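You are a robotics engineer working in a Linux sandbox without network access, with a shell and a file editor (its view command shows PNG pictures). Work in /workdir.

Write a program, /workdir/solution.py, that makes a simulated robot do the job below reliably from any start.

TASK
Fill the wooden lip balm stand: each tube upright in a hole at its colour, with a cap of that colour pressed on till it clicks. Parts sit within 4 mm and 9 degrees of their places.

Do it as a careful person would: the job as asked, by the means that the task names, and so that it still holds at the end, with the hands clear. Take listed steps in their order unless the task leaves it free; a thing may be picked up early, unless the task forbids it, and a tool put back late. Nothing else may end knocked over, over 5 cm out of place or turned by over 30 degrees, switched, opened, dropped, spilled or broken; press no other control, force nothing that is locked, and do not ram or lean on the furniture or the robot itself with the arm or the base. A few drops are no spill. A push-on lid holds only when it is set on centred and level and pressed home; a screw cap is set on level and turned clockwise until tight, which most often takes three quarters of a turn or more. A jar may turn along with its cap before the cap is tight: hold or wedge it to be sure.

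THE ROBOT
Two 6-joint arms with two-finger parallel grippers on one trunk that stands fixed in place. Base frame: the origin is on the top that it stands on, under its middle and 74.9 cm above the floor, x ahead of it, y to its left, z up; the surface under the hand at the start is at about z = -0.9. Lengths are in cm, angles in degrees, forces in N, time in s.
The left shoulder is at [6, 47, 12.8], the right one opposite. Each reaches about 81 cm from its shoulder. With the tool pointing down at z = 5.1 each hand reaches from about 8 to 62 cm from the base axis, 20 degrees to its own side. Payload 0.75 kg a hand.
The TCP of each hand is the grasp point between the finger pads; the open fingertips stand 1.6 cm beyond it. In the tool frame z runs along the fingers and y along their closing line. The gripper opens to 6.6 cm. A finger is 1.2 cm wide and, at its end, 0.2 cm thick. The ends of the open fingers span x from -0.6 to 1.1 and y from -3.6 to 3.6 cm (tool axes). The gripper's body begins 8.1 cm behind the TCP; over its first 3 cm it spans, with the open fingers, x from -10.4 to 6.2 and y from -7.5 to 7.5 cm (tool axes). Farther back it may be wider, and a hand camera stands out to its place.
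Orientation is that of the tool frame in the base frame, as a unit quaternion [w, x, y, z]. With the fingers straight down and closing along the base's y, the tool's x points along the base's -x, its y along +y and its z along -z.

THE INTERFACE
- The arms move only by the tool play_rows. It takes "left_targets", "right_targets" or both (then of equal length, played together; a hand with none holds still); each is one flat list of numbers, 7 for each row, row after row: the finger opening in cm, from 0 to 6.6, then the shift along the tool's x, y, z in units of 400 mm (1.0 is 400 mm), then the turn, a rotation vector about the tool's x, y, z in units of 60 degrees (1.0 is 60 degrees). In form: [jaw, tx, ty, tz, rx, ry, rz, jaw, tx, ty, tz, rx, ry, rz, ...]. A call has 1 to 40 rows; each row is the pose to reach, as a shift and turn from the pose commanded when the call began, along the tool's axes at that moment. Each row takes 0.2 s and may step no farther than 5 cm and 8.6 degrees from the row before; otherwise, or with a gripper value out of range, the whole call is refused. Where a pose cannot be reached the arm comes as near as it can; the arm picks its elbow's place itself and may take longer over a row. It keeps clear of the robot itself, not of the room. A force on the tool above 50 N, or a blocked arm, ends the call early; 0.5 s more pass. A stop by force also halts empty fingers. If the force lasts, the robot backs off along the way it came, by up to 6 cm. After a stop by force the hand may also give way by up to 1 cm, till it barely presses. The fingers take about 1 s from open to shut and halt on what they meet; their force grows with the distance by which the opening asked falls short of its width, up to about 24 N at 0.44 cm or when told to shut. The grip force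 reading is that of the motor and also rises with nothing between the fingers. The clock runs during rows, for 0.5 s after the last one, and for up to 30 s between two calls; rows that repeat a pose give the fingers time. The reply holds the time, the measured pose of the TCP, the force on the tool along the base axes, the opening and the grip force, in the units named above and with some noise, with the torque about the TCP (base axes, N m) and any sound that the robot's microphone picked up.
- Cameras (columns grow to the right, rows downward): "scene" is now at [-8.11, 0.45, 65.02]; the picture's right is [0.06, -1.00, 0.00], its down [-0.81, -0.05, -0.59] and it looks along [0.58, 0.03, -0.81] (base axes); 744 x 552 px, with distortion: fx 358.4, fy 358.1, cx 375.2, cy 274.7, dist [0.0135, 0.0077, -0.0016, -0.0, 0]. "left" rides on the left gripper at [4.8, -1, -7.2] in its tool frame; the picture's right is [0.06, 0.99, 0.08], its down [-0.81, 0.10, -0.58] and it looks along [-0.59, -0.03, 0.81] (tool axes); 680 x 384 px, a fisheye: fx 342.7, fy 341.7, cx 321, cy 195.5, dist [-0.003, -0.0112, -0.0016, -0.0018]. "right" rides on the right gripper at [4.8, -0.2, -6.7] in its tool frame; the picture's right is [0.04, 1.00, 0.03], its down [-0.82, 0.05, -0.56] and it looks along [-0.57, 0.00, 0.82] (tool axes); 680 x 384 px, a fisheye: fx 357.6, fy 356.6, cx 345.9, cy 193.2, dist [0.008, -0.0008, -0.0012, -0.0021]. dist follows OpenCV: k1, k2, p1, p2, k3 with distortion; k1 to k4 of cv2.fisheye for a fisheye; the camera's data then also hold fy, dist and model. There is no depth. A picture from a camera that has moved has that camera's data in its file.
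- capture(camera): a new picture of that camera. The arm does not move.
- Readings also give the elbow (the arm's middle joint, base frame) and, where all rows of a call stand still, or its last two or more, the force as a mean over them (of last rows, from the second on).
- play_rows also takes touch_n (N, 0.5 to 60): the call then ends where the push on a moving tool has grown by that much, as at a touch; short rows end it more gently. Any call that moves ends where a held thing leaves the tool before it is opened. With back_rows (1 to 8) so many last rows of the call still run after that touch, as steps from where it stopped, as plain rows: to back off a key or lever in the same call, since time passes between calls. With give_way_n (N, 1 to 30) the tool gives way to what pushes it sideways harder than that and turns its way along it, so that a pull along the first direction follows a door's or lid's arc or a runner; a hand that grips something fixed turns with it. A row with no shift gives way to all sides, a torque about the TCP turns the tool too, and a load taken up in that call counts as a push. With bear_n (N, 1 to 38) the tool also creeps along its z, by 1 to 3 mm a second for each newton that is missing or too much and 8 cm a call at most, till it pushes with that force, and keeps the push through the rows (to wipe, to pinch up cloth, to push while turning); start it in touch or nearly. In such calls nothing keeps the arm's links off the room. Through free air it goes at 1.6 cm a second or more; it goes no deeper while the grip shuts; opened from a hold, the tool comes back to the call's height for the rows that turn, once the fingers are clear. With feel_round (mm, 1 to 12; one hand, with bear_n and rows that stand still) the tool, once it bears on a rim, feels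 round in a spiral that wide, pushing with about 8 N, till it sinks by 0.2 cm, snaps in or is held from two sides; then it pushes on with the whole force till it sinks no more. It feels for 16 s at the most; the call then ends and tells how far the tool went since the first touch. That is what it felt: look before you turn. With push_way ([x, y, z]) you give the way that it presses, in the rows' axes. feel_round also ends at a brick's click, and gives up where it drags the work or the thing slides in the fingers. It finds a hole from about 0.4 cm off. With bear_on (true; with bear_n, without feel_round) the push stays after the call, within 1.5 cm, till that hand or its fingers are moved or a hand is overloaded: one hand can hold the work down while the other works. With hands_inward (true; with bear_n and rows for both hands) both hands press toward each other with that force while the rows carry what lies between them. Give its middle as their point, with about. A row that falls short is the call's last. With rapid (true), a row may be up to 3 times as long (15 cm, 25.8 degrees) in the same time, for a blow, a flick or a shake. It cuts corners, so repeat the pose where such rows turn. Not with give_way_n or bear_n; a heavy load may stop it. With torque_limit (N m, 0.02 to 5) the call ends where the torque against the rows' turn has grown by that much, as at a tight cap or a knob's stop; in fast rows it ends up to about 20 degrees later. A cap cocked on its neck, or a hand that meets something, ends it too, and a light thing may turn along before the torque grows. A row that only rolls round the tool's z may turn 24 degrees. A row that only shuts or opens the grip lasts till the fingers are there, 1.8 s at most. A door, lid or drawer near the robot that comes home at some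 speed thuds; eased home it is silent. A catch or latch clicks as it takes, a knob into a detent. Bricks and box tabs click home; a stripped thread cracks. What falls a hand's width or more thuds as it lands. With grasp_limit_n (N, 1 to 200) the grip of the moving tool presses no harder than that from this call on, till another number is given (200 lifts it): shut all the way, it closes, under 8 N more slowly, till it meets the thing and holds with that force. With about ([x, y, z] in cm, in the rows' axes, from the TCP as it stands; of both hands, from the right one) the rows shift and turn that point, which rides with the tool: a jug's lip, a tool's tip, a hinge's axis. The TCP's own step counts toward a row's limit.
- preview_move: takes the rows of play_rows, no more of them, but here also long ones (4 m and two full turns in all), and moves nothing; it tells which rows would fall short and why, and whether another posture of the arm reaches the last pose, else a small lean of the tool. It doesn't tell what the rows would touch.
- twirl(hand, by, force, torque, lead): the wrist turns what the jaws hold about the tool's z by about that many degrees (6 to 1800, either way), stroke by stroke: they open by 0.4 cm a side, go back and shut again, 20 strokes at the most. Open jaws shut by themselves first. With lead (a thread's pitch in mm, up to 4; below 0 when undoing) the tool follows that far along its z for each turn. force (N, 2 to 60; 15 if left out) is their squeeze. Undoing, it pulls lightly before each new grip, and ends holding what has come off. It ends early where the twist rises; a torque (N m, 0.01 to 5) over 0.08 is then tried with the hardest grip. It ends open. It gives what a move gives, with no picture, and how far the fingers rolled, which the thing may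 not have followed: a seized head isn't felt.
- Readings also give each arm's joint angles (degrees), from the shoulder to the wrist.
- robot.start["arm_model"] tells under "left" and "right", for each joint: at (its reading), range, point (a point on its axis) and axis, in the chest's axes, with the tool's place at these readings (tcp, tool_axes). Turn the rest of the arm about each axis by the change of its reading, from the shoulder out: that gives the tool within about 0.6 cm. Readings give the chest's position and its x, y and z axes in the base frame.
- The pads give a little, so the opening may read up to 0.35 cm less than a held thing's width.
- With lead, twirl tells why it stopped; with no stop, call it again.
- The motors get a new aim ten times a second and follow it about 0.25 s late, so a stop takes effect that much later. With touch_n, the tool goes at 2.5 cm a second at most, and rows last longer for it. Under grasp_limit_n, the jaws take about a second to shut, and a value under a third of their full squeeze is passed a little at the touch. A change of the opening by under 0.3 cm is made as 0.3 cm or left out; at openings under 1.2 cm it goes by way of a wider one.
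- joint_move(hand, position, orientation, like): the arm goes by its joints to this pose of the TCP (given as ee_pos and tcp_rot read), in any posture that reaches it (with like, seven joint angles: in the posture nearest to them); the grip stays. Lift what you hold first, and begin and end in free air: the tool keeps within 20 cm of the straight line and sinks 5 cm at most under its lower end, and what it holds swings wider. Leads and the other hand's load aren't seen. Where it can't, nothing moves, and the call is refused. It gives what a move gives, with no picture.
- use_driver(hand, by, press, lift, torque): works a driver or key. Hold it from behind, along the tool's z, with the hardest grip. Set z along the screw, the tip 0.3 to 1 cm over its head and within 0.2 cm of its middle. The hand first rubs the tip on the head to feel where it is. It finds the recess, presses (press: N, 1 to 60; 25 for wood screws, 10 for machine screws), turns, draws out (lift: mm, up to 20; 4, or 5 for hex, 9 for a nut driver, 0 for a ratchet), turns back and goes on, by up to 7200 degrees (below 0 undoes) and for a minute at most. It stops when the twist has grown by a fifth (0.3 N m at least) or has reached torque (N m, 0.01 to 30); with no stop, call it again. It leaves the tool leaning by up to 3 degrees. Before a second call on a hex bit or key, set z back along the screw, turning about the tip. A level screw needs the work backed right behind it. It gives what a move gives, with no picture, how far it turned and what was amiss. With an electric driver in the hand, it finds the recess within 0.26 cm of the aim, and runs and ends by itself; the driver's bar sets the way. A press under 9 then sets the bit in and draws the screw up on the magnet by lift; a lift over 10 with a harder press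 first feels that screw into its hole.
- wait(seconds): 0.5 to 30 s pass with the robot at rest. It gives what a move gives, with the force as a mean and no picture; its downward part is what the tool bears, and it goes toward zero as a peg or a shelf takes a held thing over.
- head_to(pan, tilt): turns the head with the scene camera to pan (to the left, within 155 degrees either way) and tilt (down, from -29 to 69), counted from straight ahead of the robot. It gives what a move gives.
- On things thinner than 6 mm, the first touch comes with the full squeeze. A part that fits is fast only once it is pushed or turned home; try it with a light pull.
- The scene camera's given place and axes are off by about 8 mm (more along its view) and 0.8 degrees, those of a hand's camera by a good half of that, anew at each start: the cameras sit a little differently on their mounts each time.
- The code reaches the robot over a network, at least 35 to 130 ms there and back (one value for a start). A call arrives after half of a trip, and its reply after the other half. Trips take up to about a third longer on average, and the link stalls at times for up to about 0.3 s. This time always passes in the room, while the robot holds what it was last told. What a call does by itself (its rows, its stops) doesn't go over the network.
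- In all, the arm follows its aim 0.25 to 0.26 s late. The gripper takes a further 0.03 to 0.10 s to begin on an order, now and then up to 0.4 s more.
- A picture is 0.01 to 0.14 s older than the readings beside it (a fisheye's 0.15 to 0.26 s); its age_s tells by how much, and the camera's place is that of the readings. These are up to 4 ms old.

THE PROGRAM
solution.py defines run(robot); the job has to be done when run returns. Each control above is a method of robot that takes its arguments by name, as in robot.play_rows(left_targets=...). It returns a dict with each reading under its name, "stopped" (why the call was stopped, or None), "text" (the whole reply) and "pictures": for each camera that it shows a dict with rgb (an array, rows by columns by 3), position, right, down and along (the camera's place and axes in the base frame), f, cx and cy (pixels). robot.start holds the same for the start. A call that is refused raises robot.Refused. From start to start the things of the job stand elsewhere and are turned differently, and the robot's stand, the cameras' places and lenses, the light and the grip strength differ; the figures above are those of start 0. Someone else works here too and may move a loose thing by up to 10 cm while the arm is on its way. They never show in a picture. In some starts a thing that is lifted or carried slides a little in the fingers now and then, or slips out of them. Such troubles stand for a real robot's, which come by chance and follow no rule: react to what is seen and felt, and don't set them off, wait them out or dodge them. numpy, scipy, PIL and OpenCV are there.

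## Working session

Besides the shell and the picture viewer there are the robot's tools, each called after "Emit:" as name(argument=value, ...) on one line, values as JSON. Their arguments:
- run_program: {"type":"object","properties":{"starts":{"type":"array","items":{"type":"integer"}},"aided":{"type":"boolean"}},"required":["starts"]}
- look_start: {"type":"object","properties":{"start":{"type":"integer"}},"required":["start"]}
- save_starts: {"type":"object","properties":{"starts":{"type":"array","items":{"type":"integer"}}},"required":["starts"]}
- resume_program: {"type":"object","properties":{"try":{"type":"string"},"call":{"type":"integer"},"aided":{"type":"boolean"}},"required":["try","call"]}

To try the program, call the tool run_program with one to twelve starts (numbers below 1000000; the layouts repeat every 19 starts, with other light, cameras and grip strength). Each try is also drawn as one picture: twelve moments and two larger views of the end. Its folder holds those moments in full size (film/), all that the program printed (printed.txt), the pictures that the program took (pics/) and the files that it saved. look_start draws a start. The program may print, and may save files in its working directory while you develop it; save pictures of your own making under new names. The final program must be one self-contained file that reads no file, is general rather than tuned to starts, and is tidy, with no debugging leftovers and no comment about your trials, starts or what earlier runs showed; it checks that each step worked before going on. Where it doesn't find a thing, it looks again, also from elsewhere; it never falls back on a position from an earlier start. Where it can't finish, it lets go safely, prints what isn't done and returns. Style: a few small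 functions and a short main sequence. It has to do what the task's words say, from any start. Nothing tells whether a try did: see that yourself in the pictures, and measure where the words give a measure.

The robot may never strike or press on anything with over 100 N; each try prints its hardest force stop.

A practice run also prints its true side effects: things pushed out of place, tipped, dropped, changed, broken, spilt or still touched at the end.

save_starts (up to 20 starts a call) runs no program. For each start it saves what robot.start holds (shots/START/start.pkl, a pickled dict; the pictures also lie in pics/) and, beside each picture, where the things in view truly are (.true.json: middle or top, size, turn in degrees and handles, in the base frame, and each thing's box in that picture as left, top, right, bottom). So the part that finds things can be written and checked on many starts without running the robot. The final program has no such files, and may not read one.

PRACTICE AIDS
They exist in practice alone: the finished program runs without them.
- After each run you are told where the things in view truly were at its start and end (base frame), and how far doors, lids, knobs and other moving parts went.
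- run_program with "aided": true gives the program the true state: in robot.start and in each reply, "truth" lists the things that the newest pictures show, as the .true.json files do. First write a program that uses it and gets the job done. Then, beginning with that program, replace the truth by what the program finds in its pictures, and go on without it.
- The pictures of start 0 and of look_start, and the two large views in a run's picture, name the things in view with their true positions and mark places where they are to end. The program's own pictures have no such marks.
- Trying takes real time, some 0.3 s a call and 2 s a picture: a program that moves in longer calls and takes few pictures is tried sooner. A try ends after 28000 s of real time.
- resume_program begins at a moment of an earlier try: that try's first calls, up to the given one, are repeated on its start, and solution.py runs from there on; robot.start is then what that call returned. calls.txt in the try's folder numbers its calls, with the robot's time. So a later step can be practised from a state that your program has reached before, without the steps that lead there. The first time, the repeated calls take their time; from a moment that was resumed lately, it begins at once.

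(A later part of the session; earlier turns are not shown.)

```bash
cd /workdir && cat src/d_hand.py src/e_parts.py src/f_find.py
```

```text
# ---------------------------------------------------------------- the hands

# How far each joint trails its command (degrees), and how stiffly it is held (N m / rad).
PLAY = np.array([0.25, 0.55, 0.45, 0.08, 0.1, 0])
STIFFNESS = np.array([120, 255, 220, 150, 150, 100])
WIDE, AJAR = 6.6, 3.2


def finger_outline(opening):
    """The edges of the wide open fingers' ends in the tool frame."""
    edges = []
    for side in (-1, 1):
        corners = np.array([[1.25, 1.07, -3], [0.5, 0.16, 0], [0.5, 0, 0], [-0.5, 0, 0], [-1.5, 0.185, -4]])
        corners = (corners + [0, opening / 2, 0]) * [1, side, 1] + TIP
        for first, count in ((0, 14), (2, 8), (3, 20)):
            edges.append(line(*corners[first:first + 2][::side], count, "finger", "lit"))
    return join(edges)


def finger_corners(opening, side):
    """The corners of a finger in the tool frame: four at its tip and four near its root."""
    return TIP + np.array([[x * half, side * (opening / 2 + y), -back] for back, half, ys in
                           ((0, 0.5, (0, 0.16)), (6, 2.0, (0.28, 2.2))) for x in (-1, 1) for y in ys])


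class Arm:
    """An arm's geometry. Its angles are those of waist, shoulder, elbow and the wrist's roll, bend and spin."""

    def __init__(self, start, side):
        model, chest = start["arm_model"][side], frame(np.transpose(start["chest axes"]), start["chest position"])
        joints = apply(chest, [model["point"][1], model["point"][3], model["point"][5], model["tcp"]])
        self.shoulder, (self.upper, self.fore, self.tool) = joints[0], norm(np.diff(joints, axis=0))

    @staticmethod
    def axes(waist, shoulder=0, elbow=0, roll=0, bend=0, spin=0):
        arm, wrist = Rotation.from_euler("ZYZ", [[waist, shoulder + elbow, 0], [roll, bend, spin]], degrees=True).as_matrix()
        return arm @ wrist

    def angles(self, pose):
        span = apply(pose, -self.tool * UP) - self.shoulder
        links, reach = np.array([self.upper, self.fore]), norm(span)
        corners = np.degrees(np.arccos(np.clip((links ** 2 + reach ** 2 - links[::-1] ** 2) / (2 * links * reach), -1, 0.999)))
        arm = [heading_of(span), np.degrees(np.arccos(span[2] / reach)) - corners[0], corners.sum()]
        return np.r_[arm, Rotation.from_matrix(self.axes(*arm).T @ pose[:3, :3]).as_euler("ZYZ", degrees=True)]

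    def slopes(self, pose):
        """The tool's step for a degree of each joint."""
        angles = self.angles(pose)
        upper, fore = self.axes(*angles[:2]), self.axes(*angles[:4])
        elbow, wrist = self.shoulder + self.upper * upper[:, 2], apply(pose, -self.tool * UP)
        hinges = np.array([UP, upper[:, 1], upper[:, 1], fore[:, 2], fore[:, 1], pose[:3, 2]])
        levers = pose[:3, 3] - [self.shoulder, self.shoulder, elbow, wrist, wrist, wrist]
        return np.hstack([np.radians(np.cross(hinges, levers)), hinges]).T

    def strain(self, pose):
        """How awkward a pose is: 0 at ease, over 1 out of reach."""
        low, high = np.array([[-150, -45, 34, -135, 15, -165], [150, 75, 148, 135, 120, 165]])
        shares = (2 * self.angles(pose) - low - high) / (high - low)
        return (0.9 * shares ** 8 + 0.1 * shares ** 2).max()

    def path(self, start, goal, pace):
        """Poses along a straight line, turning the way that the joints can follow."""
        first, last, step = self.angles(start), self.angles(goal), gap(start, goal)
        count = int(max(norm(step[:3]) / pace, norm(step[3:]) / 6)) + 1
        while True:
            poses = [frame(self.axes(*first + share * (last - first)), start[:3, 3] + share * step[:3])
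                     for share in np.linspace(0, 1, count + 1)]
            if max(norm(gap(a, b)[3:]) for a, b in zip(poses, poses[1:])) < 6.2:
                return poses[1:]
            count += 1 + count // 8


class Mishap(Exception):
    """A step did not work."""


class Hand:
    """A gripper whose pose errors are learnt, in a Kalman filter, from its pictures of the stand."""

    def __init__(self, robot, side, stand):
        self.robot, self.side, self.stand, self.state = robot, side, stand, robot.start
        self.arm, self.sign = Arm(robot.start, side), 1 if side == "left" else -1
        self.aim, self.slack, self.jaw, self.clicked = self.read(), np.zeros(6), WIDE, False
        self.white = white_of(robot.start["pictures"][side]["rgb"])
        self.mount = self.told_mount = np.linalg.inv(self.read()) @ View(robot.start["pictures"][side], self.white).pose
        # Errors of the base pose, the joint zeros and the camera's turn, and the size of the kit.
        self.errors = np.r_[np.zeros(15), stand.size]
        self.doubt = spread(1.5, 1.5, 1.5, 0.4, 0.4, 1, 1.5, 1, 1, 4, 3, 3, 0.4, 0.4, 0.4, 0.03)
        self.unexplained = np.zeros(6)

    def reading(self, name):
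        return np.array(self.state[f"{self.side}_{name}"])

    def read(self):
        return frame(Rotation.from_quat(np.roll(self.reading("tcp_rot"), -1)).as_matrix(), self.reading("ee_pos"))

    def effects(self, pose):
        """How each error moves the tool at this pose."""
        return np.hstack([np.eye(6), self.arm.slopes(pose), np.vstack([np.zeros((3, 3)), pose[:3, :3]]), np.zeros((6, 1))])

    def error(self, pose):
        return self.effects(pose) @ self.errors + self.unexplained

    def pose(self):
        return nudge(self.read(), self.error(self.read()))

    def as_read(self, pose):
        return nudge(pose, -self.error(nudge(pose, -self.error(pose))))

    def fingers(self):
        return [apply(self.pose(), finger_corners(self.reading("opening"), side)) for side in (-1, 1)]

    def capture(self):
        """A picture of the arm at rest; pictures lag behind the readings."""
        time.sleep(0.3)
        return View(self.robot.capture(camera=self.side)["pictures"][self.side], self.white)

    def find_mount(self):
        """Find where the camera sits on the gripper, by its picture of the open fingers."""
        outline = finger_outline(WIDE)
        fit = fit_edges([self.capture()], lambda _, step: (outline, nudge(self.told_mount, step)),
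                        np.zeros(6), spread(0.4, 0.3, 0.5, 0.35, 0.35, 0.35), (40, 25, 12, 6, 3, 3))
        self.mount = nudge(self.told_mount, fit.values)
        return fit.matched.mean() > 0.6

    def look(self, search=False):
        """A picture with the camera's true pose; what it shows of the stand refines the errors."""
        view, stand = self.capture(), self.stand
        read = view.pose @ np.linalg.inv(self.told_mount)
        effects = np.vstack([self.effects(read), np.eye(16)[15]])
        start = expected = effects @ self.errors
        doubt = effects @ self.doubt @ effects.T + spread(0.08, 0.08, 0.08, 0.2, 0.2, 0.2, 1e-4)
        if search:
            view.pose = nudge(read, expected[:6]) @ self.mount
            seen = np.r_[search_stand(view, stand.place[2])[:4], stand.size]
            tool = stand_pose(stand.place) @ np.linalg.inv(stand_pose(seen)) @ nudge(read, expected[:6])
            start = np.r_[gap(read, tool), expected[6]]

        def model(_, values):
            return placed(stand_pose(np.r_[stand.place[:4], values[6]]), stand.outline), nudge(read, values[:6]) @ self.mount

        fit = fit_edges([view], model, expected, doubt, (20, 12, 7, 4, 3) if search else (10, 6, 3, 2), start)
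        view.stand_edges, self.unexplained = fit.matched.sum(), np.zeros(6)
        if view.stand_edges >= 40:
            gain = self.doubt @ effects.T @ np.linalg.inv(doubt)
            self.errors = self.errors + gain @ (fit.values - expected)
            self.doubt = self.doubt - gain @ (doubt - fit.covariance) @ gain.T
            self.doubt[:6, :6] += spread(0.03, 0.03, 0.03, 0.04, 0.04, 0.04)
            stand.place[4], self.unexplained = self.errors[15], (fit.values - effects @ self.errors)[:6]
        view.pose = nudge(read, self.error(read)) @ self.mount
        return view.hide(self.fingers())

    def play(self, aims):
        """Run the readings through these aims, one a row, leading each moving joint by its play."""
        origin, rows = nudge(self.aim, self.arm.slopes(self.aim) @ self.slack), []
        angles = [self.arm.angles(aim) for aim in [self.aim] * 3 + aims]
        for self.aim, earlier, now in zip(aims, angles, angles[3:]):
            self.slack = np.clip(6 * (now - earlier), -PLAY, PLAY)
            shift, spin = gap(origin, nudge(self.aim, self.arm.slopes(self.aim) @ self.slack)).reshape(2, 3) @ origin[:3, :3]
            rows += [self.jaw, *(shift / 40).tolist(), *(spin / 60).tolist()]
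        self.state = self.robot.play_rows(**{f"{self.side}_targets": rows})
        self.clicked |= bool(re.search("heard:.*(snap|click)", self.state["text"]))
        if self.state["stopped"]:
            self.aim = self.read()
            raise Mishap(self.state["stopped"])

    def move(self, *poses, pace=3.0):
        """Go through free air along straight lines, and come to rest gently."""
        aims = [self.aim]
        for pose in poses:
            aims += self.arm.path(aims[-1], self.as_read(pose), pace)
        aims[-1:] = [nudge(aims[-1], share * gap(aims[-1], aims[-2])) for share in (0.3, 0, 0, 0, 0)]
        for first in range(1, len(aims), 40):
            self.play(aims[first:first + 40])
        self.aim = self.read()
        if norm(gap(self.aim, aims[-1])[:3]) > 2:
            raise Mishap("the arm falls short")

    def aloft(self, pose):
        return shifted(pose, max(self.stand.place[2] + 12 - pose[2, 3], 0) * UP)

    def travel(self, pose):
        """Rise clear of everything, cross over and come down to a pose."""
        self.move(self.aloft(self.pose()), self.aloft(pose), pose)

    def steer(self, point, goal, within):
        """Turn those of shoulder, roll and bend that are farther off than within, to take a point of the tool to a goal.

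        Joints stick and then jump, so the fewer of them move, the straighter the tool goes.
        """
        pose, slopes = self.pose(), self.arm.slopes(self.aim)[:, [1, 3, 4]]
        moves = slopes[:3].T + np.cross(np.radians(slopes[3:].T), pose[:3, :3] @ point)
        turns = np.linalg.solve(moves.T, goal - apply(pose, point))
        turns *= abs(turns) * norm(moves) > within
        if turns.any():
            self.play([nudge(self.aim, slopes @ np.clip(0.85 * turns, -2, 2))])
        return turns.any()

    def line_up(self, point, goal):
        """Trim the wrist until the shoulder alone can lower a point of the tool onto a goal."""
        for within in np.linspace(0.03, 0.07, 20):
            if not self.steer(point, goal, [np.inf, within, within]):
                break

    def lower(self, point, goal, step):
        """Ease a point of the tool down to a goal, or until it touches something. Gives the height that is left."""
        free = self.reading("contact_force")[2]
        for _ in range(40):
            height, lag = apply(self.pose(), point)[2] - goal[2], self.read()[2, 3] - self.aim[2, 3]
            if height < 0.1 or lag > 1.4 or (lag > 0.1 and self.reading("contact_force")[2] - free > 4):
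                break
            self.steer(point, goal + max(height - step, 0) * UP, [0, 0.12, 0.12])
        return height

    def push(self, start, force):
        """Lead the aim beyond a pose in touch so that the soft joints press straight down with this force."""
        slopes = self.arm.slopes(start)
        torques = -force * np.degrees(slopes[2]) / 100
        aims = self.arm.path(self.aim, nudge(start, slopes @ np.degrees(torques / STIFFNESS)), 0.5)
        self.play(aims + aims[-1:])

    def grip(self, opening):
        self.jaw = opening
        self.play([self.aim] * 3)
        return self.reading("opening")


# ---------------------------------------------------------------- tubes and caps

# A part's pose has its origin in the middle of its top and its z up its axis.
# Its kind is "tube", "cap" or "hole"; a sunk tube has its foot hidden in a hole.
Part = namedtuple("Part", "kind colour pose size sunk", defaults=[True])


def spine(part, shares):
    """Points on a part's axis, from its top (0) to its foot (1)."""
    return apply(part.pose, np.multiply.outer(shares, -LENGTH[part.kind] * part.size * UP))


def middle(part):
    return spine(part, 0.5)


def centred(part, axes, point):
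    return part._replace(pose=frame(axes, point + axes[:, 2] * LENGTH[part.kind] * part.size / 2))


def ring(part, share, radius):
    return arc(spine(part, share), part.pose[:3, 2], part.pose[:3, 0], radius * part.size, np.arange(0, 360, 20), "", "").points


def hull(part, margin):
    spare = margin / LENGTH[part.kind]
    return np.vstack([ring(part, share, RADIUS[part.kind] + margin) for share in (-spare, 1 + spare)])


def flanks(eye, radius, top, bottom, count, inside):
    """The two sides of an upright cylinder between two depths."""
    half_angle, edges = np.degrees(np.arccos(radius / max(norm(eye[:2]), 1.5 * radius))), []
    for side in (-1, 1):
        rib = turn((heading_of(eye) + side * half_angle) * UP)[:, 0] * radius
        edges.append(line(*[rib - bottom * UP, rib - top * UP][::side], count, inside, "any"))
    return join(edges)


def rim(eye, radius, depth, inside, upper, near=True):
    """The near or far half of an upright cylinder's upper or lower rim."""
    facing = unit(eye * [1, 1, 0]) * (1 if near else -1)
    return arc(-depth * UP, -UP if upper == near else UP, facing, radius, np.linspace(-70, 70, 13), inside, "any")


def part_outline(part, eye):
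    pose = frame(part.pose[:3, :3] * part.size, part.pose[:3, 3])
    eye, colour = local(part.pose, eye) / part.size, part.colour + " part"
    if part.kind == "hole":
        return placed(pose, arc(0, UP, [1, 0, 0], HOLE_RADIUS, np.arange(0, 360, 12), "hole", "wood"))
    if part.kind == "cap":
        radius, length, above = RADIUS["cap"], LENGTH["cap"], eye[2] > 0
        return placed(pose, join([rim(eye, radius - CAP_BEVEL, 0, colour, upper=True, near=not above),
                                  flanks(eye, radius, CAP_BEVEL, length, 12, colour),
                                  rim(eye, radius, length, colour, upper=False, near=eye[2] > -length)]))
    radius, (top, bottom) = RADIUS["tube"], WRAP_SPAN
    edges = [arc(0, UP, [1, 0, 0], BALM_RADIUS, np.arange(0, 360, 18), colour, "grey"),
             flanks(eye, NECK_RADIUS, 0.15, NECK_LENGTH - 0.2, 9, "white"),
             rim(eye, radius, top, colour, upper=True), flanks(eye, radius, top, 4, 10, colour)]
    if not part.sunk:
        edges += [flanks(eye, radius, 4, bottom, 6, colour), rim(eye, radius, bottom, colour, upper=False),
                  flanks(eye, radius, bottom, LENGTH["tube"], 4, "white"), rim(eye, radius, LENGTH["tube"], "white", upper=False)]
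    return placed(pose, join(edges))


def fit_parts(views, parts, doubts, reaches):
    """The parts as the views show them, and the share of each one's outline that each view confirms.

    The doubts are those of each part's place and tilt. Every camera but the first may shift a little.
    """
    count = len(parts)

    def moved(values):
        return [part._replace(pose=nudge(part.pose, step)) for part, step in zip(parts, values[:6 * count].reshape(-1, 6))]

    def model(view, values):
        camera = shifted(view.pose, np.r_[0, 0, 0, values[6 * count:]].reshape(-1, 3)[views.index(view)])
        return join([part_outline(part, camera[:3, 3]) for part in moved(values)]), camera

    covariance = spread(*[np.repeat(doubt, 3) for doubt in doubts], np.full(3 * len(views) - 3, 0.05))
    fit = fit_edges(views, model, np.zeros(len(covariance)), covariance, reaches)
    ends = np.cumsum([len(part_outline(part, views[0].pose[:3, 3]).points) for part in parts])
    return moved(fit.values), [matched.mean(1) for matched in np.split(fit.matched, ends[:-1], axis=1)]


# ---------------------------------------------------------------- finding loose parts

def loose_colour(view, stand, colour):
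    """The pixels of a colour that belong neither to the stand nor to what is set in it."""
    known = [hull(part, 0.25) for part in stand.parts.values()]
    known += [stand.point(label_corners(hole)) for hole in range(8) if stand.colours[hole] == colour]
    top = view.cover(stand.corners(BLOCKS[0])[1::2])
    cover = view.cover(stand.corners(BLOCKS[0])) - top + sum(map(view.cover, known))
    cover = cv2.dilate(cover, np.ones((5, 5)))
    if colour == "mango" and top.any():
        cover += cv2.dilate(top, np.ones((5, 5))) * (view.strengths[colour] < np.median(view.strengths[colour][top > 0]) + 0.4)
    return view.masks[colour + " part"] * (cover + view.hidden == 0)


def spot_parts(view, stand):
    """The loose parts in a picture, roughly: standing tubes as such, and every other patch of colour as a cap."""
    tops = stand.point(grid(np.arange(-21, 20.5, 0.25), np.arange(-50, 50, 0.25), 3.45))
    facing = unit((view.pose[:3, 3] - tops) * [1, 1, 0]) * RADIUS["tube"]
    balm, (neck, *wraps) = view.project(tops), [view.project(tops + facing - depth * UP) for depth in (0.7, 2.2, 3.3, 4.4)]
    middles = {"tube": tops - LENGTH["tube"] / 2 * UP, "cap": np.dstack([tops[..., :2], stand.ground(tops) + 0.85])}
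    low, light = view.project(middles["cap"]), view.tones[..., 2]
    bright = view.sample(light, neck) > view.sample(light, wraps[0])

    def smooth(plan, width):
        return cv2.GaussianBlur(plan, (0, 0), width)

    def tube_score(mask):
        wrap_share = np.mean([smooth(view.sample(mask, pixels), 1) for pixels in wraps], axis=0)
        return smooth(wrap_share ** 2 * view.sample(mask, balm) * view.sample(view.masks["white"], neck) * bright, 1.3)

    def cap_score(mask):
        plan = view.sample(mask, low)
        return smooth(plan, 2.6) - cv2.blur(plan, (33, 33)) - 0.22

    parts = []
    for colour in HUES:
        mask = loose_colour(view, stand, colour)
        for kind, rate in (("tube", tube_score), ("cap", cap_score)):
            for _ in range(4):
                score = rate(mask)
                if score.max() < 0.17:
                    break
                parts.append(centred(Part(kind, colour, None, stand.size), np.eye(3), middles[kind].reshape(-1, 3)[score.argmax()]))
                mask = mask * (1 - view.cover(hull(parts[-1], 0.5)))
    return parts


def search_part(views, part, shifts):
    """The evidence for a part at the best of these shifts, and the part shifted there."""
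    evidence = 0
    for view in views:
        outline = part_outline(part, view.pose[:3, 3])
        pixels, normals = view.project(shifts[:, None] + outline.points), view.normals(outline, view.pose)
        for name in set(outline.inside):
            own = outline.inside == name
            inner, outer = pixels[:, own] - 3 * normals[own], pixels[:, own] + 3 * normals[own]
            contrast = norm(view.sample(view.tones, inner) - view.sample(view.tones, outer))
            votes = view.sample(view.masks[name], inner) * np.minimum(contrast / 0.3, 1) - 0.45
            evidence = evidence + (votes * (view.sample(view.hidden, inner) == 0)).sum(1)
    return evidence.max(), part._replace(pose=shifted(part.pose, shifts[evidence.argmax()]))


def likeliest(views, parts, shifts):
    return [part for _, part in sorted((search_part(views, part, shifts) for part in parts), key=lambda found: -found[0])]


def recognise(view, rough, stand):
    """The part that a close picture shows near a rough one, in whatever posture; None if there is none."""
    steps = np.arange(-1.6, 1.7, 0.16)
    part = likeliest([view], [rough], cloud(steps, steps, 0))[0]
    (part,), (shown,) = fit_parts([view], [part], [(0.3, 1)], (8, 5, 3))
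    TRACE("recognise", part.kind, part.colour, middle(part) - middle(rough), shown)
    return part if shown[0] > 0.3 else None
```

```bash
cd /workdir && cat src/g_plan.py src/h_job.py
```

```text
# ---------------------------------------------------------------- choosing a grip

GRIP_DEPTH = {"tube": 2.1, "cap": 0.5}
HEADINGS = range(-180, 180, 15)
LEANS = (15, 20, 25, 30, 35, 40)
BODY = np.vstack([cloud(np.linspace(-10.4, 6.2, 12), (-3, -1, 1, 3), (-8.1, -11)), cloud((3.6, 5, 6.2), (-2, 0, 2), -7),
                  cloud((-3, 0, 3), np.linspace(-7.5, 7.5, 11), (-8.1, -11)), cloud((-5, 0, 5), (-4, 0, 4), (-15, -19, -23))])

# The tool's poses in a part's frame, for picking it up and for putting it at its goal.
Plan = namedtuple("Plan", "cost pick put goal")


def gripper_points(opening):
    corners = np.array([finger_corners(opening, side) for side in (-1, 1)])
    return np.vstack([np.linspace(corners[:, :4], corners[:, 4:], 9).reshape(-1, 3), BODY])


def grip_on(kind, heading, lean):
    axes = tool_axes(heading, lean)
    return frame(axes, -GRIP_DEPTH[kind] * UP - axes @ (TIP - (0.6 if 0 <= lean <= 40 else 0.3) * UP))


def crowding(stand, points, others):
    """How near some points come to the blocks and to other parts; infinite if they run into one."""
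    room = np.r_[stand.distances(points + 0.3 * UP).min(0), cdist(points, others).min(initial=9) - RADIUS["cap"]]
    return np.exp(-room / 0.35).sum() if room.min() > 0.12 else np.inf


def trouble(hand, pose, opening, others):
    """How strained and how cramped the hand is in a pose; infinite if it cannot be there."""
    strain = max(hand.arm.strain(pose), hand.arm.strain(hand.aloft(pose)))
    return strain + crowding(hand.stand, apply(pose, gripper_points(opening)), others) if strain < 1 else np.inf


def view_poses(hand, point, others):
    """Poses from which the hand's camera has a clear view of a point, each from another side."""
    options, poses = [], []
    for heading, lean, distance in cloud(range(-180, 180, 20), (-15, 0, 15, 25), (16, 21)):
        axes = tool_axes(heading, lean)
        back = -axes @ hand.mount[:3, 2]
        pose = frame(axes, point + distance * back - axes @ hand.mount[:3, 3])
        blocked = min(crowding(hand.stand, point + np.outer(np.arange(1, 12), back), others), 1)
        options.append((trouble(hand, shifted(pose, -UP), WIDE, others) + blocked + distance / 25 + abs(lean - 5) / 100, back, pose))
    for _ in range(3):
        cost, taken, pose = min(options, key=lambda option: option[0])
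        poses += [pose] * bool(cost < np.inf)
        options = [(cost + 3 * max(back @ taken - 0.5, 0), back, pose) for cost, back, pose in options]
    return sorted(poses, key=lambda pose: hand.arm.angles(pose)[5])


def choose_plan(hand, part, goals, others, leans):
    """The easiest way to bring a part to one of the goals; None if there is none."""
    def easiest(pose, lean):
        grips = [grip_on(part.kind, heading, lean) for heading in HEADINGS]
        costs = [trouble(hand, pose @ grip, AJAR, others) for grip in grips]
        askew = [wrap(heading_of(-(pose @ grip)[:3, 0]) + 60 * hand.sign) for grip in grips]
        costs += np.square(askew) / (120 if pose is not part.pose else 400) ** 2
        return costs.min(), grips[costs.argmin()]

    plans = []
    for lean in leans:
        picking, pick = easiest(part.pose, lean)
        for goal in goals if picking < np.inf else []:
            putting, put = easiest(goal, lean)
            plans.append(Plan(picking + putting + ((abs(lean) - 20) / 60) ** 2, pick, put, goal))
    return min((plan for plan in plans if plan.cost < np.inf), key=lambda plan: plan.cost, default=None)


def watch_pose(watcher, work):
    """A pose from which a hand's camera sees the other hand at work, from the side and clear of it."""
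    worker = apply(work, gripper_points(AJAR))
    worker = np.vstack([worker + rise * UP for rise in (0, 3, 6, 9)])
    for distance in (12, 14, 16, 19):
        for heading in (45, 65, 85, 105):
            axes = tool_axes(-heading * watcher.sign, 45)
            pose = frame(axes, np.r_[work[:2, 3] - distance * unit(axes[:2, 2]), watcher.stand.place[2] + 9.5])
            if watcher.arm.strain(pose) < 1 and cdist(apply(pose, gripper_points(WIDE)), worker).min() > 3.5:
                return pose
    raise Mishap("no room to watch")


# ---------------------------------------------------------------- the job

# Where the left hand looks at the stand from: its place from the stand's middle, its heading and its lean.
STAND_VIEWS = (([-8, 5, 17], 0, 0), ([-6, 6, 9], -45, 20), ([1, 10, 9], -85, 25), ([-2, 22, 13], -80, 15))
PARKED = ([-5, 27, 20], -45, 10)


def station(hand, place, heading, lean):
    return frame(tool_axes(heading * hand.sign, lean), hand.stand.place[:3] + np.multiply(place, [1, hand.sign, 1]))


def park(hand):
    hand.travel(station(hand, *PARKED))


class Bench:
    """The robot with what it knows of its work."""

    def __init__(self, robot):
        self.robot, self.white = robot, white_of(robot.start["pictures"]["scene"]["rgb"])
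        self.stand = Stand(View(robot.start["pictures"]["scene"], self.white))
        self.hands = [Hand(robot, side, self.stand) for side in ("left", "right")]
        self.camera_error, self.loose, self.visited = np.zeros(6), [], []

    def scene(self):
        view = View(self.robot.capture(camera="scene")["pictures"]["scene"], self.white)
        view.pose = nudge(view.pose, self.camera_error)
        return view

    def calibrate(self):
        """Bring both hands and the scene camera into agreement on where the stand is."""
        park(self.hands[0])
        for hand in self.hands[::-1]:
            for index, where in enumerate(STAND_VIEWS):
                hand.move(station(hand, *where))
                if index == 0:
                    TRACE("mount", hand.find_mount())
                TRACE("edges", hand.look(search=index == 0).stand_edges, self.stand.size)
            park(hand)
        view, outline = self.scene(), placed(stand_pose(self.stand.place), self.stand.outline)
        self.camera_error = fit_edges([view], lambda _, step: (outline, nudge(view.pose, step)),
                                      np.zeros(6), spread(1.5, 1, 1.5, 0.6, 0.6, 0.6), (4, 3, 2)).values

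    def find(self, kind, colour):
        """The loose part that is most likely of this kind and colour."""
        self.loose = spot_parts(self.scene(), self.stand)
        TRACE("loose", "".join(p.colour[0].upper() if p.kind == "tube" else p.colour[0] for p in self.loose))

        def rank(part):
            visits = sum(norm(middle(part) - point) < 1.5 for point in self.visited)
            return 1.5 * (part.kind != kind) + visits + norm(middle(part) - self.stand.place[:3]) / 100

        part = min((part for part in self.loose if part.colour == colour), key=rank, default=None)
        if part is None:
            raise Mishap(f"no loose {colour} {kind} in sight")
        self.visited.append(middle(part))
        return part

    def others(self, *spared):
        """Points along the axes of all parts but these."""
        parts = [part for part in self.loose + list(self.stand.parts.values()) if not any(part is one for one in spared)]
        return np.reshape([spine(part, np.linspace(0.08, 0.9, 7) if part.kind == "tube" else np.full(7, 0.35))
                           for part in parts], (-1, 3))


def pick_up(hand, part, plan):
    """Grip a part after a second, closer look and lift it. Gives the part in the tool frame."""
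    hand.travel(shifted(part.pose @ plan.pick, (GRIP_DEPTH[part.kind] + 2) * UP))
    (part,), (shown,) = fit_parts([hand.look()], [part], [(0.3, 1)], (12, 7, 4, 3))
    TRACE("close", part.pose[:3, 3], shown)
    if shown[0] < 0.35:
        raise Mishap("the part is gone")
    if hand.lower(TIP, apply(part.pose @ plan.pick, TIP), step=1) > 0.4:
        raise Mishap("the fingers are blocked")
    hand.picked_at = hand.pose()
    if abs(hand.grip(0) - 2 * RADIUS[part.kind] * part.size + 0.1) > 0.3:
        raise Mishap("the grip missed")
    held = np.linalg.inv(hand.pose()) @ part.pose
    TRACE("gripped", hand.reading("opening"), held[:3, 3])
    held[1, 3] = 0
    hand.move(shifted(hand.pose(), 2.5 * UP), pace=0.6)
    return part._replace(pose=held, sunk=False)


def sight(hand, watcher, held, seat):
    """Measure the held part, in the tool frame, and its seat with both hands' cameras."""
    views, tool = [hand.look(), watcher.look().hide(hand.fingers())], hand.pose()
    part, steps = held._replace(pose=tool @ held.pose), np.arange(-1.8, 1.9, 0.12)
    doubts = [(0.25, 4), (0.12, 1) if seat.kind == "tube" else (0.05, 0.1)]
    for _ in range(2):
        (seen, target), shown = fit_parts(views, [part, seat], doubts, (10, 6, 4, 3))
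        TRACE("sight", spine(seen, 1) - target.pose[:3, 3], local(tool, spine(seen, 1)) - spine(held, 1), np.degrees(seen.pose[:2, 2]), *shown)
        if shown[0].min() > 0.25 and shown[1].max() > 0.35:
            return seen._replace(pose=np.linalg.inv(tool) @ seen.pose), target
        slid = [centred(part, turn(angle * tool[:3, 1]) @ part.pose[:3, :3], middle(part)) for angle in range(-42, 43, 6)]
        part = likeliest(views, slid, cloud(steps, 0, steps) @ tool[:3, :3].T)[0]
    raise Mishap(f"the {held.kind} or its seat cannot be made out")


def over(seat, held, axes, height):
    """The tool's pose, near these axes, that holds a part upright with its foot at a height over a seat."""
    axes = turn(np.degrees(np.cross(axes @ held.pose[:3, 2], UP))) @ axes
    return frame(axes, seat.pose[:3, 3] + height * UP - axes @ spine(held, 1))


def mate(hand, watcher, held, seat, axes):
    """Line the held part up with its seat and lower it nearly home."""
    hand.travel(over(seat, held, axes, 1.7))
    for _ in range(5):
        held, seat = sight(hand, watcher, held, seat)
        if norm(gap(hand.pose(), over(seat, held, axes, 0))[3:]) > 3:
            hand.move(over(seat, held, axes, 1.2), pace=0.6)
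        hand.lower(spine(held, 1), spine(seat, 0) + 0.55 * UP, step=0.5)
        held, seat = sight(hand, watcher, held, seat)
        foot, mouth, depth = spine(held, 1), spine(seat, 0), OVERLAP[held.kind] * held.size
        hand.line_up(foot, mouth)
        TRACE("lined", apply(hand.pose(), foot) - mouth)
        if hand.lower(foot, mouth - 0.5 * UP, step=0.25) < 0.1 and hand.lower(foot, mouth - (depth - 0.15) * UP, step=0.5) < 0.5:
            return
        TRACE("stalled", apply(hand.pose(), foot) - mouth, hand.reading("contact_force"))
        hand.move(over(seat, held, axes, 1.3), pace=0.5)
    raise Mishap(f"the {held.kind} does not go in")


def press(hand, most):
    """Press down harder and harder until the cap clicks, then ease off."""
    start = hand.read()
    for force in range(6, most + 1, 4):
        hand.push(start, force)
        TRACE("press", force, hand.reading("contact_force"), gap(start, hand.read())[:3], hand.clicked)
        if hand.clicked or start[2, 3] - hand.read()[2, 3] > 0.6:
            break
    hand.push(hand.read(), 0)


def let_go(hand):
    hand.grip(AJAR)
    hand.move(shifted(hand.pose(), 4.5 * UP), pace=1.2)


def fit_part(bench, kind, hole):
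    """Fetch a tube or a cap, set it in its place and check that it sits there."""
    stand = bench.stand
    seat = stand.parts["tube", hole] if kind == "cap" else Part("hole", "", frame(np.eye(3), stand.point(HOLES[hole])), stand.size)
    goal = frame(np.eye(3), seat.pose[:3, 3] + (LENGTH[kind] - OVERLAP[kind]) * stand.size * UP)
    rough = bench.find(kind, stand.colours[hole])
    hand, watcher = bench.hands[::1 if stand.within(middle(rough))[1] > 0 else -1]
    plan = choose_plan(hand, rough, [goal], bench.others(rough, seat), LEANS)
    if plan is None:
        raise Mishap("no way")
    TRACE("plan", round(plan.cost, 2), hand.arm.angles(rough.pose @ plan.pick).round(), hand.arm.angles(goal @ plan.put).round())
    hand.jaw, watcher.jaw, hand.clicked = AJAR, WIDE, False
    hand.travel(shifted(rough.pose @ plan.pick, (GRIP_DEPTH[kind] + 5) * UP))
    view = hand.look()
    part = recognise(view, rough, stand)
    if part is None:
        raise Mishap("the part is gone")
    held = pick_up(hand, part, plan, view)
    watcher.travel(watch_pose(watcher, goal @ plan.put))
    mate(hand, watcher, held, seat, plan.put[:3, :3])
    if kind == "cap":
        press(hand, 26)
    let_go(hand)
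    (part,), (shown,) = fit_parts([watcher.look()], [part._replace(pose=goal)], [(0.15, 2)], (8, 5, 3))
    TRACE("check", gap(goal, part.pose), shown)
    if shown[0] < 0.45 or (kind == "cap" and not hand.clicked):
        raise Mishap(f"the {kind} does not sit right")
    stand.parts[kind, hole] = part


def withdraw(hand):
    """Put back what the hand holds, and park it."""
    if hand.jaw == 0 and hand.reading("opening") > 0.8:
        hand.travel(shifted(hand.picked_at, 2 * UP))
        hand.lower(hand.picked_at)
        let_go(hand)
    park(hand)


def run(robot):
    bench = Bench(robot)
    bench.calibrate()
    for kind in ("tube", "cap"):
        for hole in range(8):
            for _ in range(3):
                if (kind, hole) in bench.stand.parts or kind == "cap" and ("tube", hole) not in bench.stand.parts:
                    break
                TRACE("=====", kind, hole)
                try:
                    fit_part(bench, kind, hole)
                except Mishap as mishap:
                    print(f"{kind} {hole + 1}: {mishap}")
                for hand in bench.hands:
                    withdraw(hand)
    print("done", len(bench.stand.parts))
```

```bash
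cd /workdir && for f in ed.py core.py data.py t19.py e9.py rec.py wrap.py pic.py; do echo "#### $f"; cat dev/$f; done
```

```text
#### ed.py
def sub(f,a,b,cnt=1):
    s=open(f).read(); assert a in s,(f,a); open(f,'w').write(s.replace(a,b,cnt))
def between(f,a,b,new):
    s=open(f).read(); i=s.index(a); j=s.index(b,i) if b else len(s); open(f,'w').write(s[:i]+new+s[j:])
#### core.py
import glob,pickle,json,sys,time
for f in sorted(glob.glob('/workdir/src/*.py')): exec(compile(open(f).read(),f,'exec'))
np.set_printoptions(precision=2,suppress=True,linewidth=220)
def draw(view,outline,pose,matched=None,sc=2,im=None):
    if im is None: im=cv2.resize(view.rgb.astype(np.uint8),None,fx=sc,fy=sc,interpolation=cv2.INTER_CUBIC)[...,::-1].copy()
    for i,q in enumerate(view.project(outline.points,pose)):
        if abs(q).max()<5000: cv2.circle(im,tuple(np.round((q+.5)*sc-.5).astype(int).tolist()),1,(255,255,0) if matched is None or matched[i] else (0,0,255),-1)
    return im
def tile(ims,cols,out='/workdir/v/a.png'):
    h=max(i.shape[0] for i in ims); w=max(i.shape[1] for i in ims)
    ims=[np.pad(i,((0,h-i.shape[0]),(0,w-i.shape[1]),(0,0))) for i in ims]; ims+=[ims[0]*0]*(-len(ims)%cols)
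    cv2.imwrite(out,np.vstack([np.hstack(ims[i:i+cols]) for i in range(0,len(ims),cols)]))
def readpose(s,h):
    q=s[h+'_tcp_rot']; return frame(Rotation.from_quat([*q[1:],q[0]]).as_matrix(),s[h+'_ee_pos'])
class Replay:
    class Refused(Exception): pass
    def __init__(s,run): s.log=pickle.load(open(f'/workdir/runs/{run}/log.pkl','rb')); s.start=s.dec(s.log[0][2]); s.i=0
    def dec(s,o): return dict(o,pictures={c:dict(p,rgb=p['rgb'] if p['rgb'].ndim==3 else cv2.imdecode(p['rgb'],1)) for c,p in o['pictures'].items()})
    def __getattr__(s,n):
        def f(**kw):
            s.i+=1; assert s.log[s.i][0]==n,(s.i,n,s.log[s.i][0]); return s.dec(s.log[s.i][2])
        return f
    def save(s): pass
def replay(run,quiet=True):
    """run the try's own program on its log; gives the views it looked at"""
    g={}; exec(open(f'/workdir/runs/{run}/solution.py').read(),g); g['Rec']=lambda r:r; V=[]; r=Replay(run); look=g['Hand'].look
    if quiet: g['print']=lambda *a,**k:None
    def l(self,*a,**k):
        v=look(self,*a,**k); w=View(r.dec(r.log[r.i][2])['pictures'][self.side],self.white); w.pose,w.tool,w.side,w.i,w.hand,w.size=v.pose,self.pose(),self.side,r.i,self,self.stand.size; V.append(w); return v
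    g['Hand'].look=l; g['run'](r); return V,r
def plot(x,y,xl=None,yl=None,title='',w=250,h=250,line=False):
    x,y=np.array(x,float),np.array(y,float); xl=xl or (x.min()-1e-6,x.max()+1e-6); yl=yl or (y.min()-1e-6,y.max()+1e-6)
    im=np.full((h,w,3),255,np.uint8); P=lambda a,b:(int(5+(a-xl[0])/(xl[1]-xl[0])*(w-10)),int(h-5-(b-yl[0])/(yl[1]-yl[0])*(h-10)))
    cv2.line(im,P(xl[0],0),P(xl[1],0),(180,)*3); cv2.line(im,P(0,yl[0]),P(0,yl[1]),(180,)*3); cv2.rectangle(im,(0,0),(w-1,h-1),(0,0,0))
    for i,(a,b) in enumerate(zip(x,y)):
        cv2.circle(im,P(a,b),2,(200,0,0),-1)
        if line and i: cv2.line(im,P(x[i-1],y[i-1]),P(a,b),(200,100,100))
    cv2.putText(im,f'{title} x{xl[0]:.1f}..{xl[1]:.1f} y{yl[0]:.2f}..{yl[1]:.2f}',(3,12),0,.38,(0,0,200)); return im
def fits(run,quiet=True):
    """replay a try; gives its calls of fit_parts as (call, views, parts, doubts, reaches, result)"""
    g={}; exec(open(f'/workdir/runs/{run}/solution.py').read(),g); g['Rec']=lambda r:r; r=Replay(run); fp=g['fit_parts']; out=[]; init=g['View'].__init__
    if quiet: g['print']=lambda *a,**k:None
    def i2(self,p,w): init(self,p,w); self.src=(p,w)
    g['View'].__init__=i2
    def f(views,parts,doubts,reaches):
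        o=fp(views,parts,doubts,reaches); out.append((r.i,[(v.src,v.pose.copy(),np.packbits(v.hidden>0)) for v in views],[tuple(p) for p in parts],doubts,reaches,[tuple(p) for p in o[0]])); return o
    g['fit_parts']=f
    try: g['run'](r)
    except AssertionError as e: print('replay diverged',e)
    pickle.dump(out,open(f'/workdir/runs/{run}/fits.pkl','wb')); return out
def getfits(run):
    import os
    f=f'/workdir/runs/{run}/fits.pkl'; return pickle.load(open(f,'rb')) if os.path.exists(f) else fits(run)
def mkview(t):
    v=View(*t[0]); v.pose=t[1]; v.hidden=np.unpackbits(t[2]).reshape(v.hidden.shape).astype(np.float32); return v
def show(v,parts,W=240,H=400,txt='',gamma=.75):
    O=join([part_outline(p,v.pose[:3,3]) for p in parts]); T,N,ok=v.find_edges(O,v.pose,4); q=v.project(O.points)
    lo,hi=q.min(0).clip(0),q.max(0).clip(0,v.hidden.shape[::-1]); sc=min(W/(hi[0]-lo[0]+16),H/(hi[1]-lo[1]+16)); M=np.array([[sc,0,W/2-sc*(lo[0]+hi[0])/2],[0,sc,H/2-sc*(lo[1]+hi[1])/2]])
    im=255*(v.rgb/255)**gamma; im[...,2]+=40*(v.hidden>0); im=cv2.warpAffine(im.clip(0,255).astype(np.uint8)[...,::-1].copy(),M,(W,H),flags=cv2.INTER_CUBIC)
    for a,b,o in zip(q,T,ok):
        A,B=[tuple((M@[*x,1]).round().astype(int).tolist()) for x in (a,b)]
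        if o: cv2.line(im,A,B,(0,255,255),1)
        cv2.circle(im,A,1,(255,255,0) if o else (0,0,255),-1)
    cv2.putText(im,txt,(2,12),0,.45,(0,255,255)); return im
def TRACE(*a): pass
#### data.py
exec(open('/workdir/dev/core.py').read())
def samples(runs=('011_start19','011_start1','011_start2','011_start3','011_start6','011_start7'),only=None):
    n=-1
    for run in runs:
        r=Replay(run); W={c:white_of(p['rgb']) for c,p in r.start['pictures'].items()}; st=Stand(View(r.start['pictures']['scene'],W['scene']))
        for d in pickle.load(open(f'/workdir/runs/{run}/data.pkl','rb')):
            n+=1
            if only and n not in only or not d['shots']: continue
            st.place=d['place']; st.parts={k:Part(*p) for k,p in d['parts'].items()}
            mk=lambda s,c: mkview(((r.dec(r.log[s[0]][2])['pictures'][c],W[c]),s[1],s[2]))
            name=d['truth']['name']; d['kind']=name.split()[-1]
            if d['kind']=='tube': d['colour']=name.split()[0]
            d['loose']=[Part(*p) for p in d['loose']]; d['run']=run; d['r']=r; d['sc']=lambda: mk(d['scene'],'scene')
            yield n,d,st,[mk(s,d['side']) for s in d['shots']]
def crop(v,p,half=55,sc=1):
    q=v.project(p); M=np.array([[sc,0,sc*(half-q[0])],[0,sc,sc*(half-q[1])]]); return cv2.warpAffine((255*(v.rgb/255)**.8).astype(np.uint8)[...,::-1].copy(),M,(int(2*half*sc),)*2,flags=cv2.INTER_CUBIC),M
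#### t19.py
exec(open('/workdir/dev/data.py').read())
ims={'tube':[],'cap':[]}
for n,d,st,V in samples():
    h=75 if d['kind']=='tube' else 50
    row=[crop(v,d['point'],h,65/h)[0][::-1,::-1].copy() for v in V]; im=np.hstack(row); cv2.putText(im,f"{n} {d['colour']} {d['truth']['tilt']}",(2,12),0,.45,(0,255,255)); im[:,-2:]=0; ims[d['kind']].append(im)
tile(ims['tube'],4); tile(ims['cap'],4,'/workdir/v/b.png')
#### e9.py

def run(robot):
    import pickle
    b=Bench(robot); b.calibrate(); st=b.stand; rng=np.random.default_rng(int(st.place[0]*100)); data=[]
    def shot(v): return (len(robot.log)-1,v.pose,np.packbits(v.hidden>0))
    def things(): v=b.scene(); t=robot.log[-1][2]['truth']; b.loose=spot_parts(v,st); return v,(t['things'] if isinstance(t,dict) and 'things' in t else t)
    jobs=[('tube',0,0),('tube',1,1),('tube',2,1),('tube',3,0),('cap',0,0),('cap',3,0),('tube',4,1),('cap',1,1),('cap',2,1),('tube',5,1),('cap',4,1),('cap',5,1),('tube',6,1),('cap',6,1),('cap',7,1),('tube',7,1)]
    v,T=things(); first=list(b.loose)
    for kind,hole,drop in jobs:
        TRACE('=====',kind,hole,drop)
        try:
            rough=[p for p in first if p.kind==kind and p.colour==st.colours[hole]][0]; first=[p for p in first if p is not rough]
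            seat=st.parts["tube",hole] if kind=="cap" and not drop else Part("hole","",frame(np.eye(3),st.point(HOLES[hole])),st.size)
            goal=frame(np.eye(3),st.point(HOLES[hole]+(4.23 if kind=='tube' else 4.75)*UP))
            hand,watcher=b.hands[::1 if kind=='tube' else -1]
            b.loose=[p for p in b.loose if norm(middle(p)-middle(rough))>1.2]
            plan=choose_plan(hand,rough,[goal],b.others(seat),LEANS)
            if plan is None: raise Mishap('no plan')
            hand.jaw,watcher.jaw,hand.clicked=AJAR,WIDE,False
            held=pick_up(hand,rough,plan)
            if not drop:
                watcher.travel(watch_pose(watcher,goal@plan.put)); mate(hand,watcher,held,seat,plan.put[:3,:3])
                if kind=='cap': press(hand,26)
                let_go(hand); st.parts[kind,hole]=rough._replace(pose=goal)
            else:
                A,B=hand.aloft(hand.pose()),hand.aloft(goal@plan.put); hand.move(A)
                aims=hand.arm.path(hand.aim,hand.as_read(B),3); k=rng.integers(0,len(aims)); o=nudge(hand.aim,hand.arm.slopes(hand.aim)@hand.slack); rows=[]
                for i,a in enumerate(aims+aims[-1:]):
                    sh,sp=gap(o,a).reshape(2,3)@o[:3,:3]; rows+=[0 if i<k else 3.0,*(sh/40).tolist(),*(sp/60).tolist()]
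                hand.state=robot.play_rows(**{hand.side+'_targets':rows}); hand.aim=aims[-1]; hand.slack*=0; hand.jaw=3.0
        except Mishap as m: print(kind,hole,m)
        for h in b.hands: h.jaw=WIDE; park(h)
        v,T2=things()
        moved=[t for t in T2 if min(norm(np.subtract(t['centre'],u['centre'])) for u in T)>1]; T=T2
        for t in moved if drop else []:
            p=np.array(t['centre'],float); near=min(b.loose,key=lambda q:norm((middle(q)-p)[:2])); print(t['name'],st.within(p).round(1),t['tilt'])
            if norm((middle(near)-p)[:2])<3: p=middle(near)
            h=b.hands[0 if st.within(p)[1]>0 else 1]; S=[]; sc=shot(v) if t is moved[0] else sc
            try:
                for pose in view_poses(h,p,b.others(near)): h.travel(pose); S.append(shot(h.look()))
            except Mishap as m: print(m)
            park(h); data.append(dict(truth=t,side=h.side,shots=S,scene=sc,point=p,place=st.place.copy(),parts={k:tuple(q) for k,q in st.parts.items()},loose=[tuple(q) for q in b.loose],colour=st.colours[hole],kind=kind))
        pickle.dump(data,open('data.pkl','wb'))
#### rec.py
import pickle as _pk
class Rec:
    """dev: records every call"""
    def __init__(s,r): s._r=r; s.start=r.start; s.Refused=r.Refused; s.log=[('start',{},s._c(r.start))]
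    def _c(s,o):
        d={k:v for k,v in o.items() if k!='pictures'}; d['pictures']={c:dict(p,rgb=cv2.imencode('.png',p['rgb'])[1]) for c,p in o.get('pictures',{}).items()}; return d
    def __getattr__(s,n):
        def f(**kw):
            o=getattr(s._r,n)(**kw); s.log.append((n,kw,s._c(o))); return o
        return f
    def save(s): _pk.dump(s.log,open('log.pkl','wb'))
np.set_printoptions(precision=2,suppress=True,linewidth=200)
def say(h,t):
    extra=[l for l in h.state['text'].split('\n') if not l.startswith(('time','left','right','chest','head'))]
    print(len(h.robot.log)-1,t,'tip',apply(h.pose(),TIP),'aim-read',gap(h.read(),h.aim),'F',h.reading('contact_force'),'jaw',h.reading('opening'),h.state['stopped'] or '',*extra)
#### wrap.py

_run=run; _R=[None]; _T=[]
def TRACE(*a): _T.append(' '.join(str(x) for x in (len(_R[0].log)-1 if not hasattr(type(_R[0]),'dec') else _R[0].i,)+a))
_print=print
def print(*a): TRACE('!!',*a); _print(*a)
def run(robot):
    robot=_R[0]=Rec(robot)
    try: _run(robot)
    finally:
        robot.save()
        if not hasattr(type(robot),'dec'): open('trace.txt','w').write('\n'.join(_T)+'\n')
#### pic.py
exec(open('/workdir/dev/core.py').read())
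# pic.py cols scale run:call,call[@x0,y0,x1,y1] ...
ims=[]
for a in sys.argv[3:]:
    a,_,crop=a.partition('@'); r,c=a.split(':'); R=Replay(r)
    for i in map(int,c.split(',')):
        for cam,p in R.dec(R.log[i][2])['pictures'].items():
            im=p['rgb'][...,::-1]
            if crop: x0,y0,x1,y1=map(int,crop.split(',')); im=im[y0:y1,x0:x1]
            sc=float(sys.argv[2]); im=cv2.resize(im,None,fx=sc,fy=sc,interpolation=cv2.INTER_CUBIC if sc>1 else cv2.INTER_AREA); cv2.putText(im,f'{r} {i} {cam}',(3,14),0,.5,(0,255,255)); ims.append(im)
tile(ims,int(sys.argv[1]))
```

```bash
cd /workdir && ls runs && time python3 dev/t19.py
```

```text
002_start0
003_start0
004_start0
005_start2
005_start3
005_start4
006_start0
007_start0
008_start0
009_start0
009_start1
009_start2
009_start3
009_start4
009_start5
010_start0
010_start1
011_start1
011_start19
011_start2
011_start3
011_start6
011_start7
real	0m14.101s
user	0m13.768s
sys	0m0.310s
```

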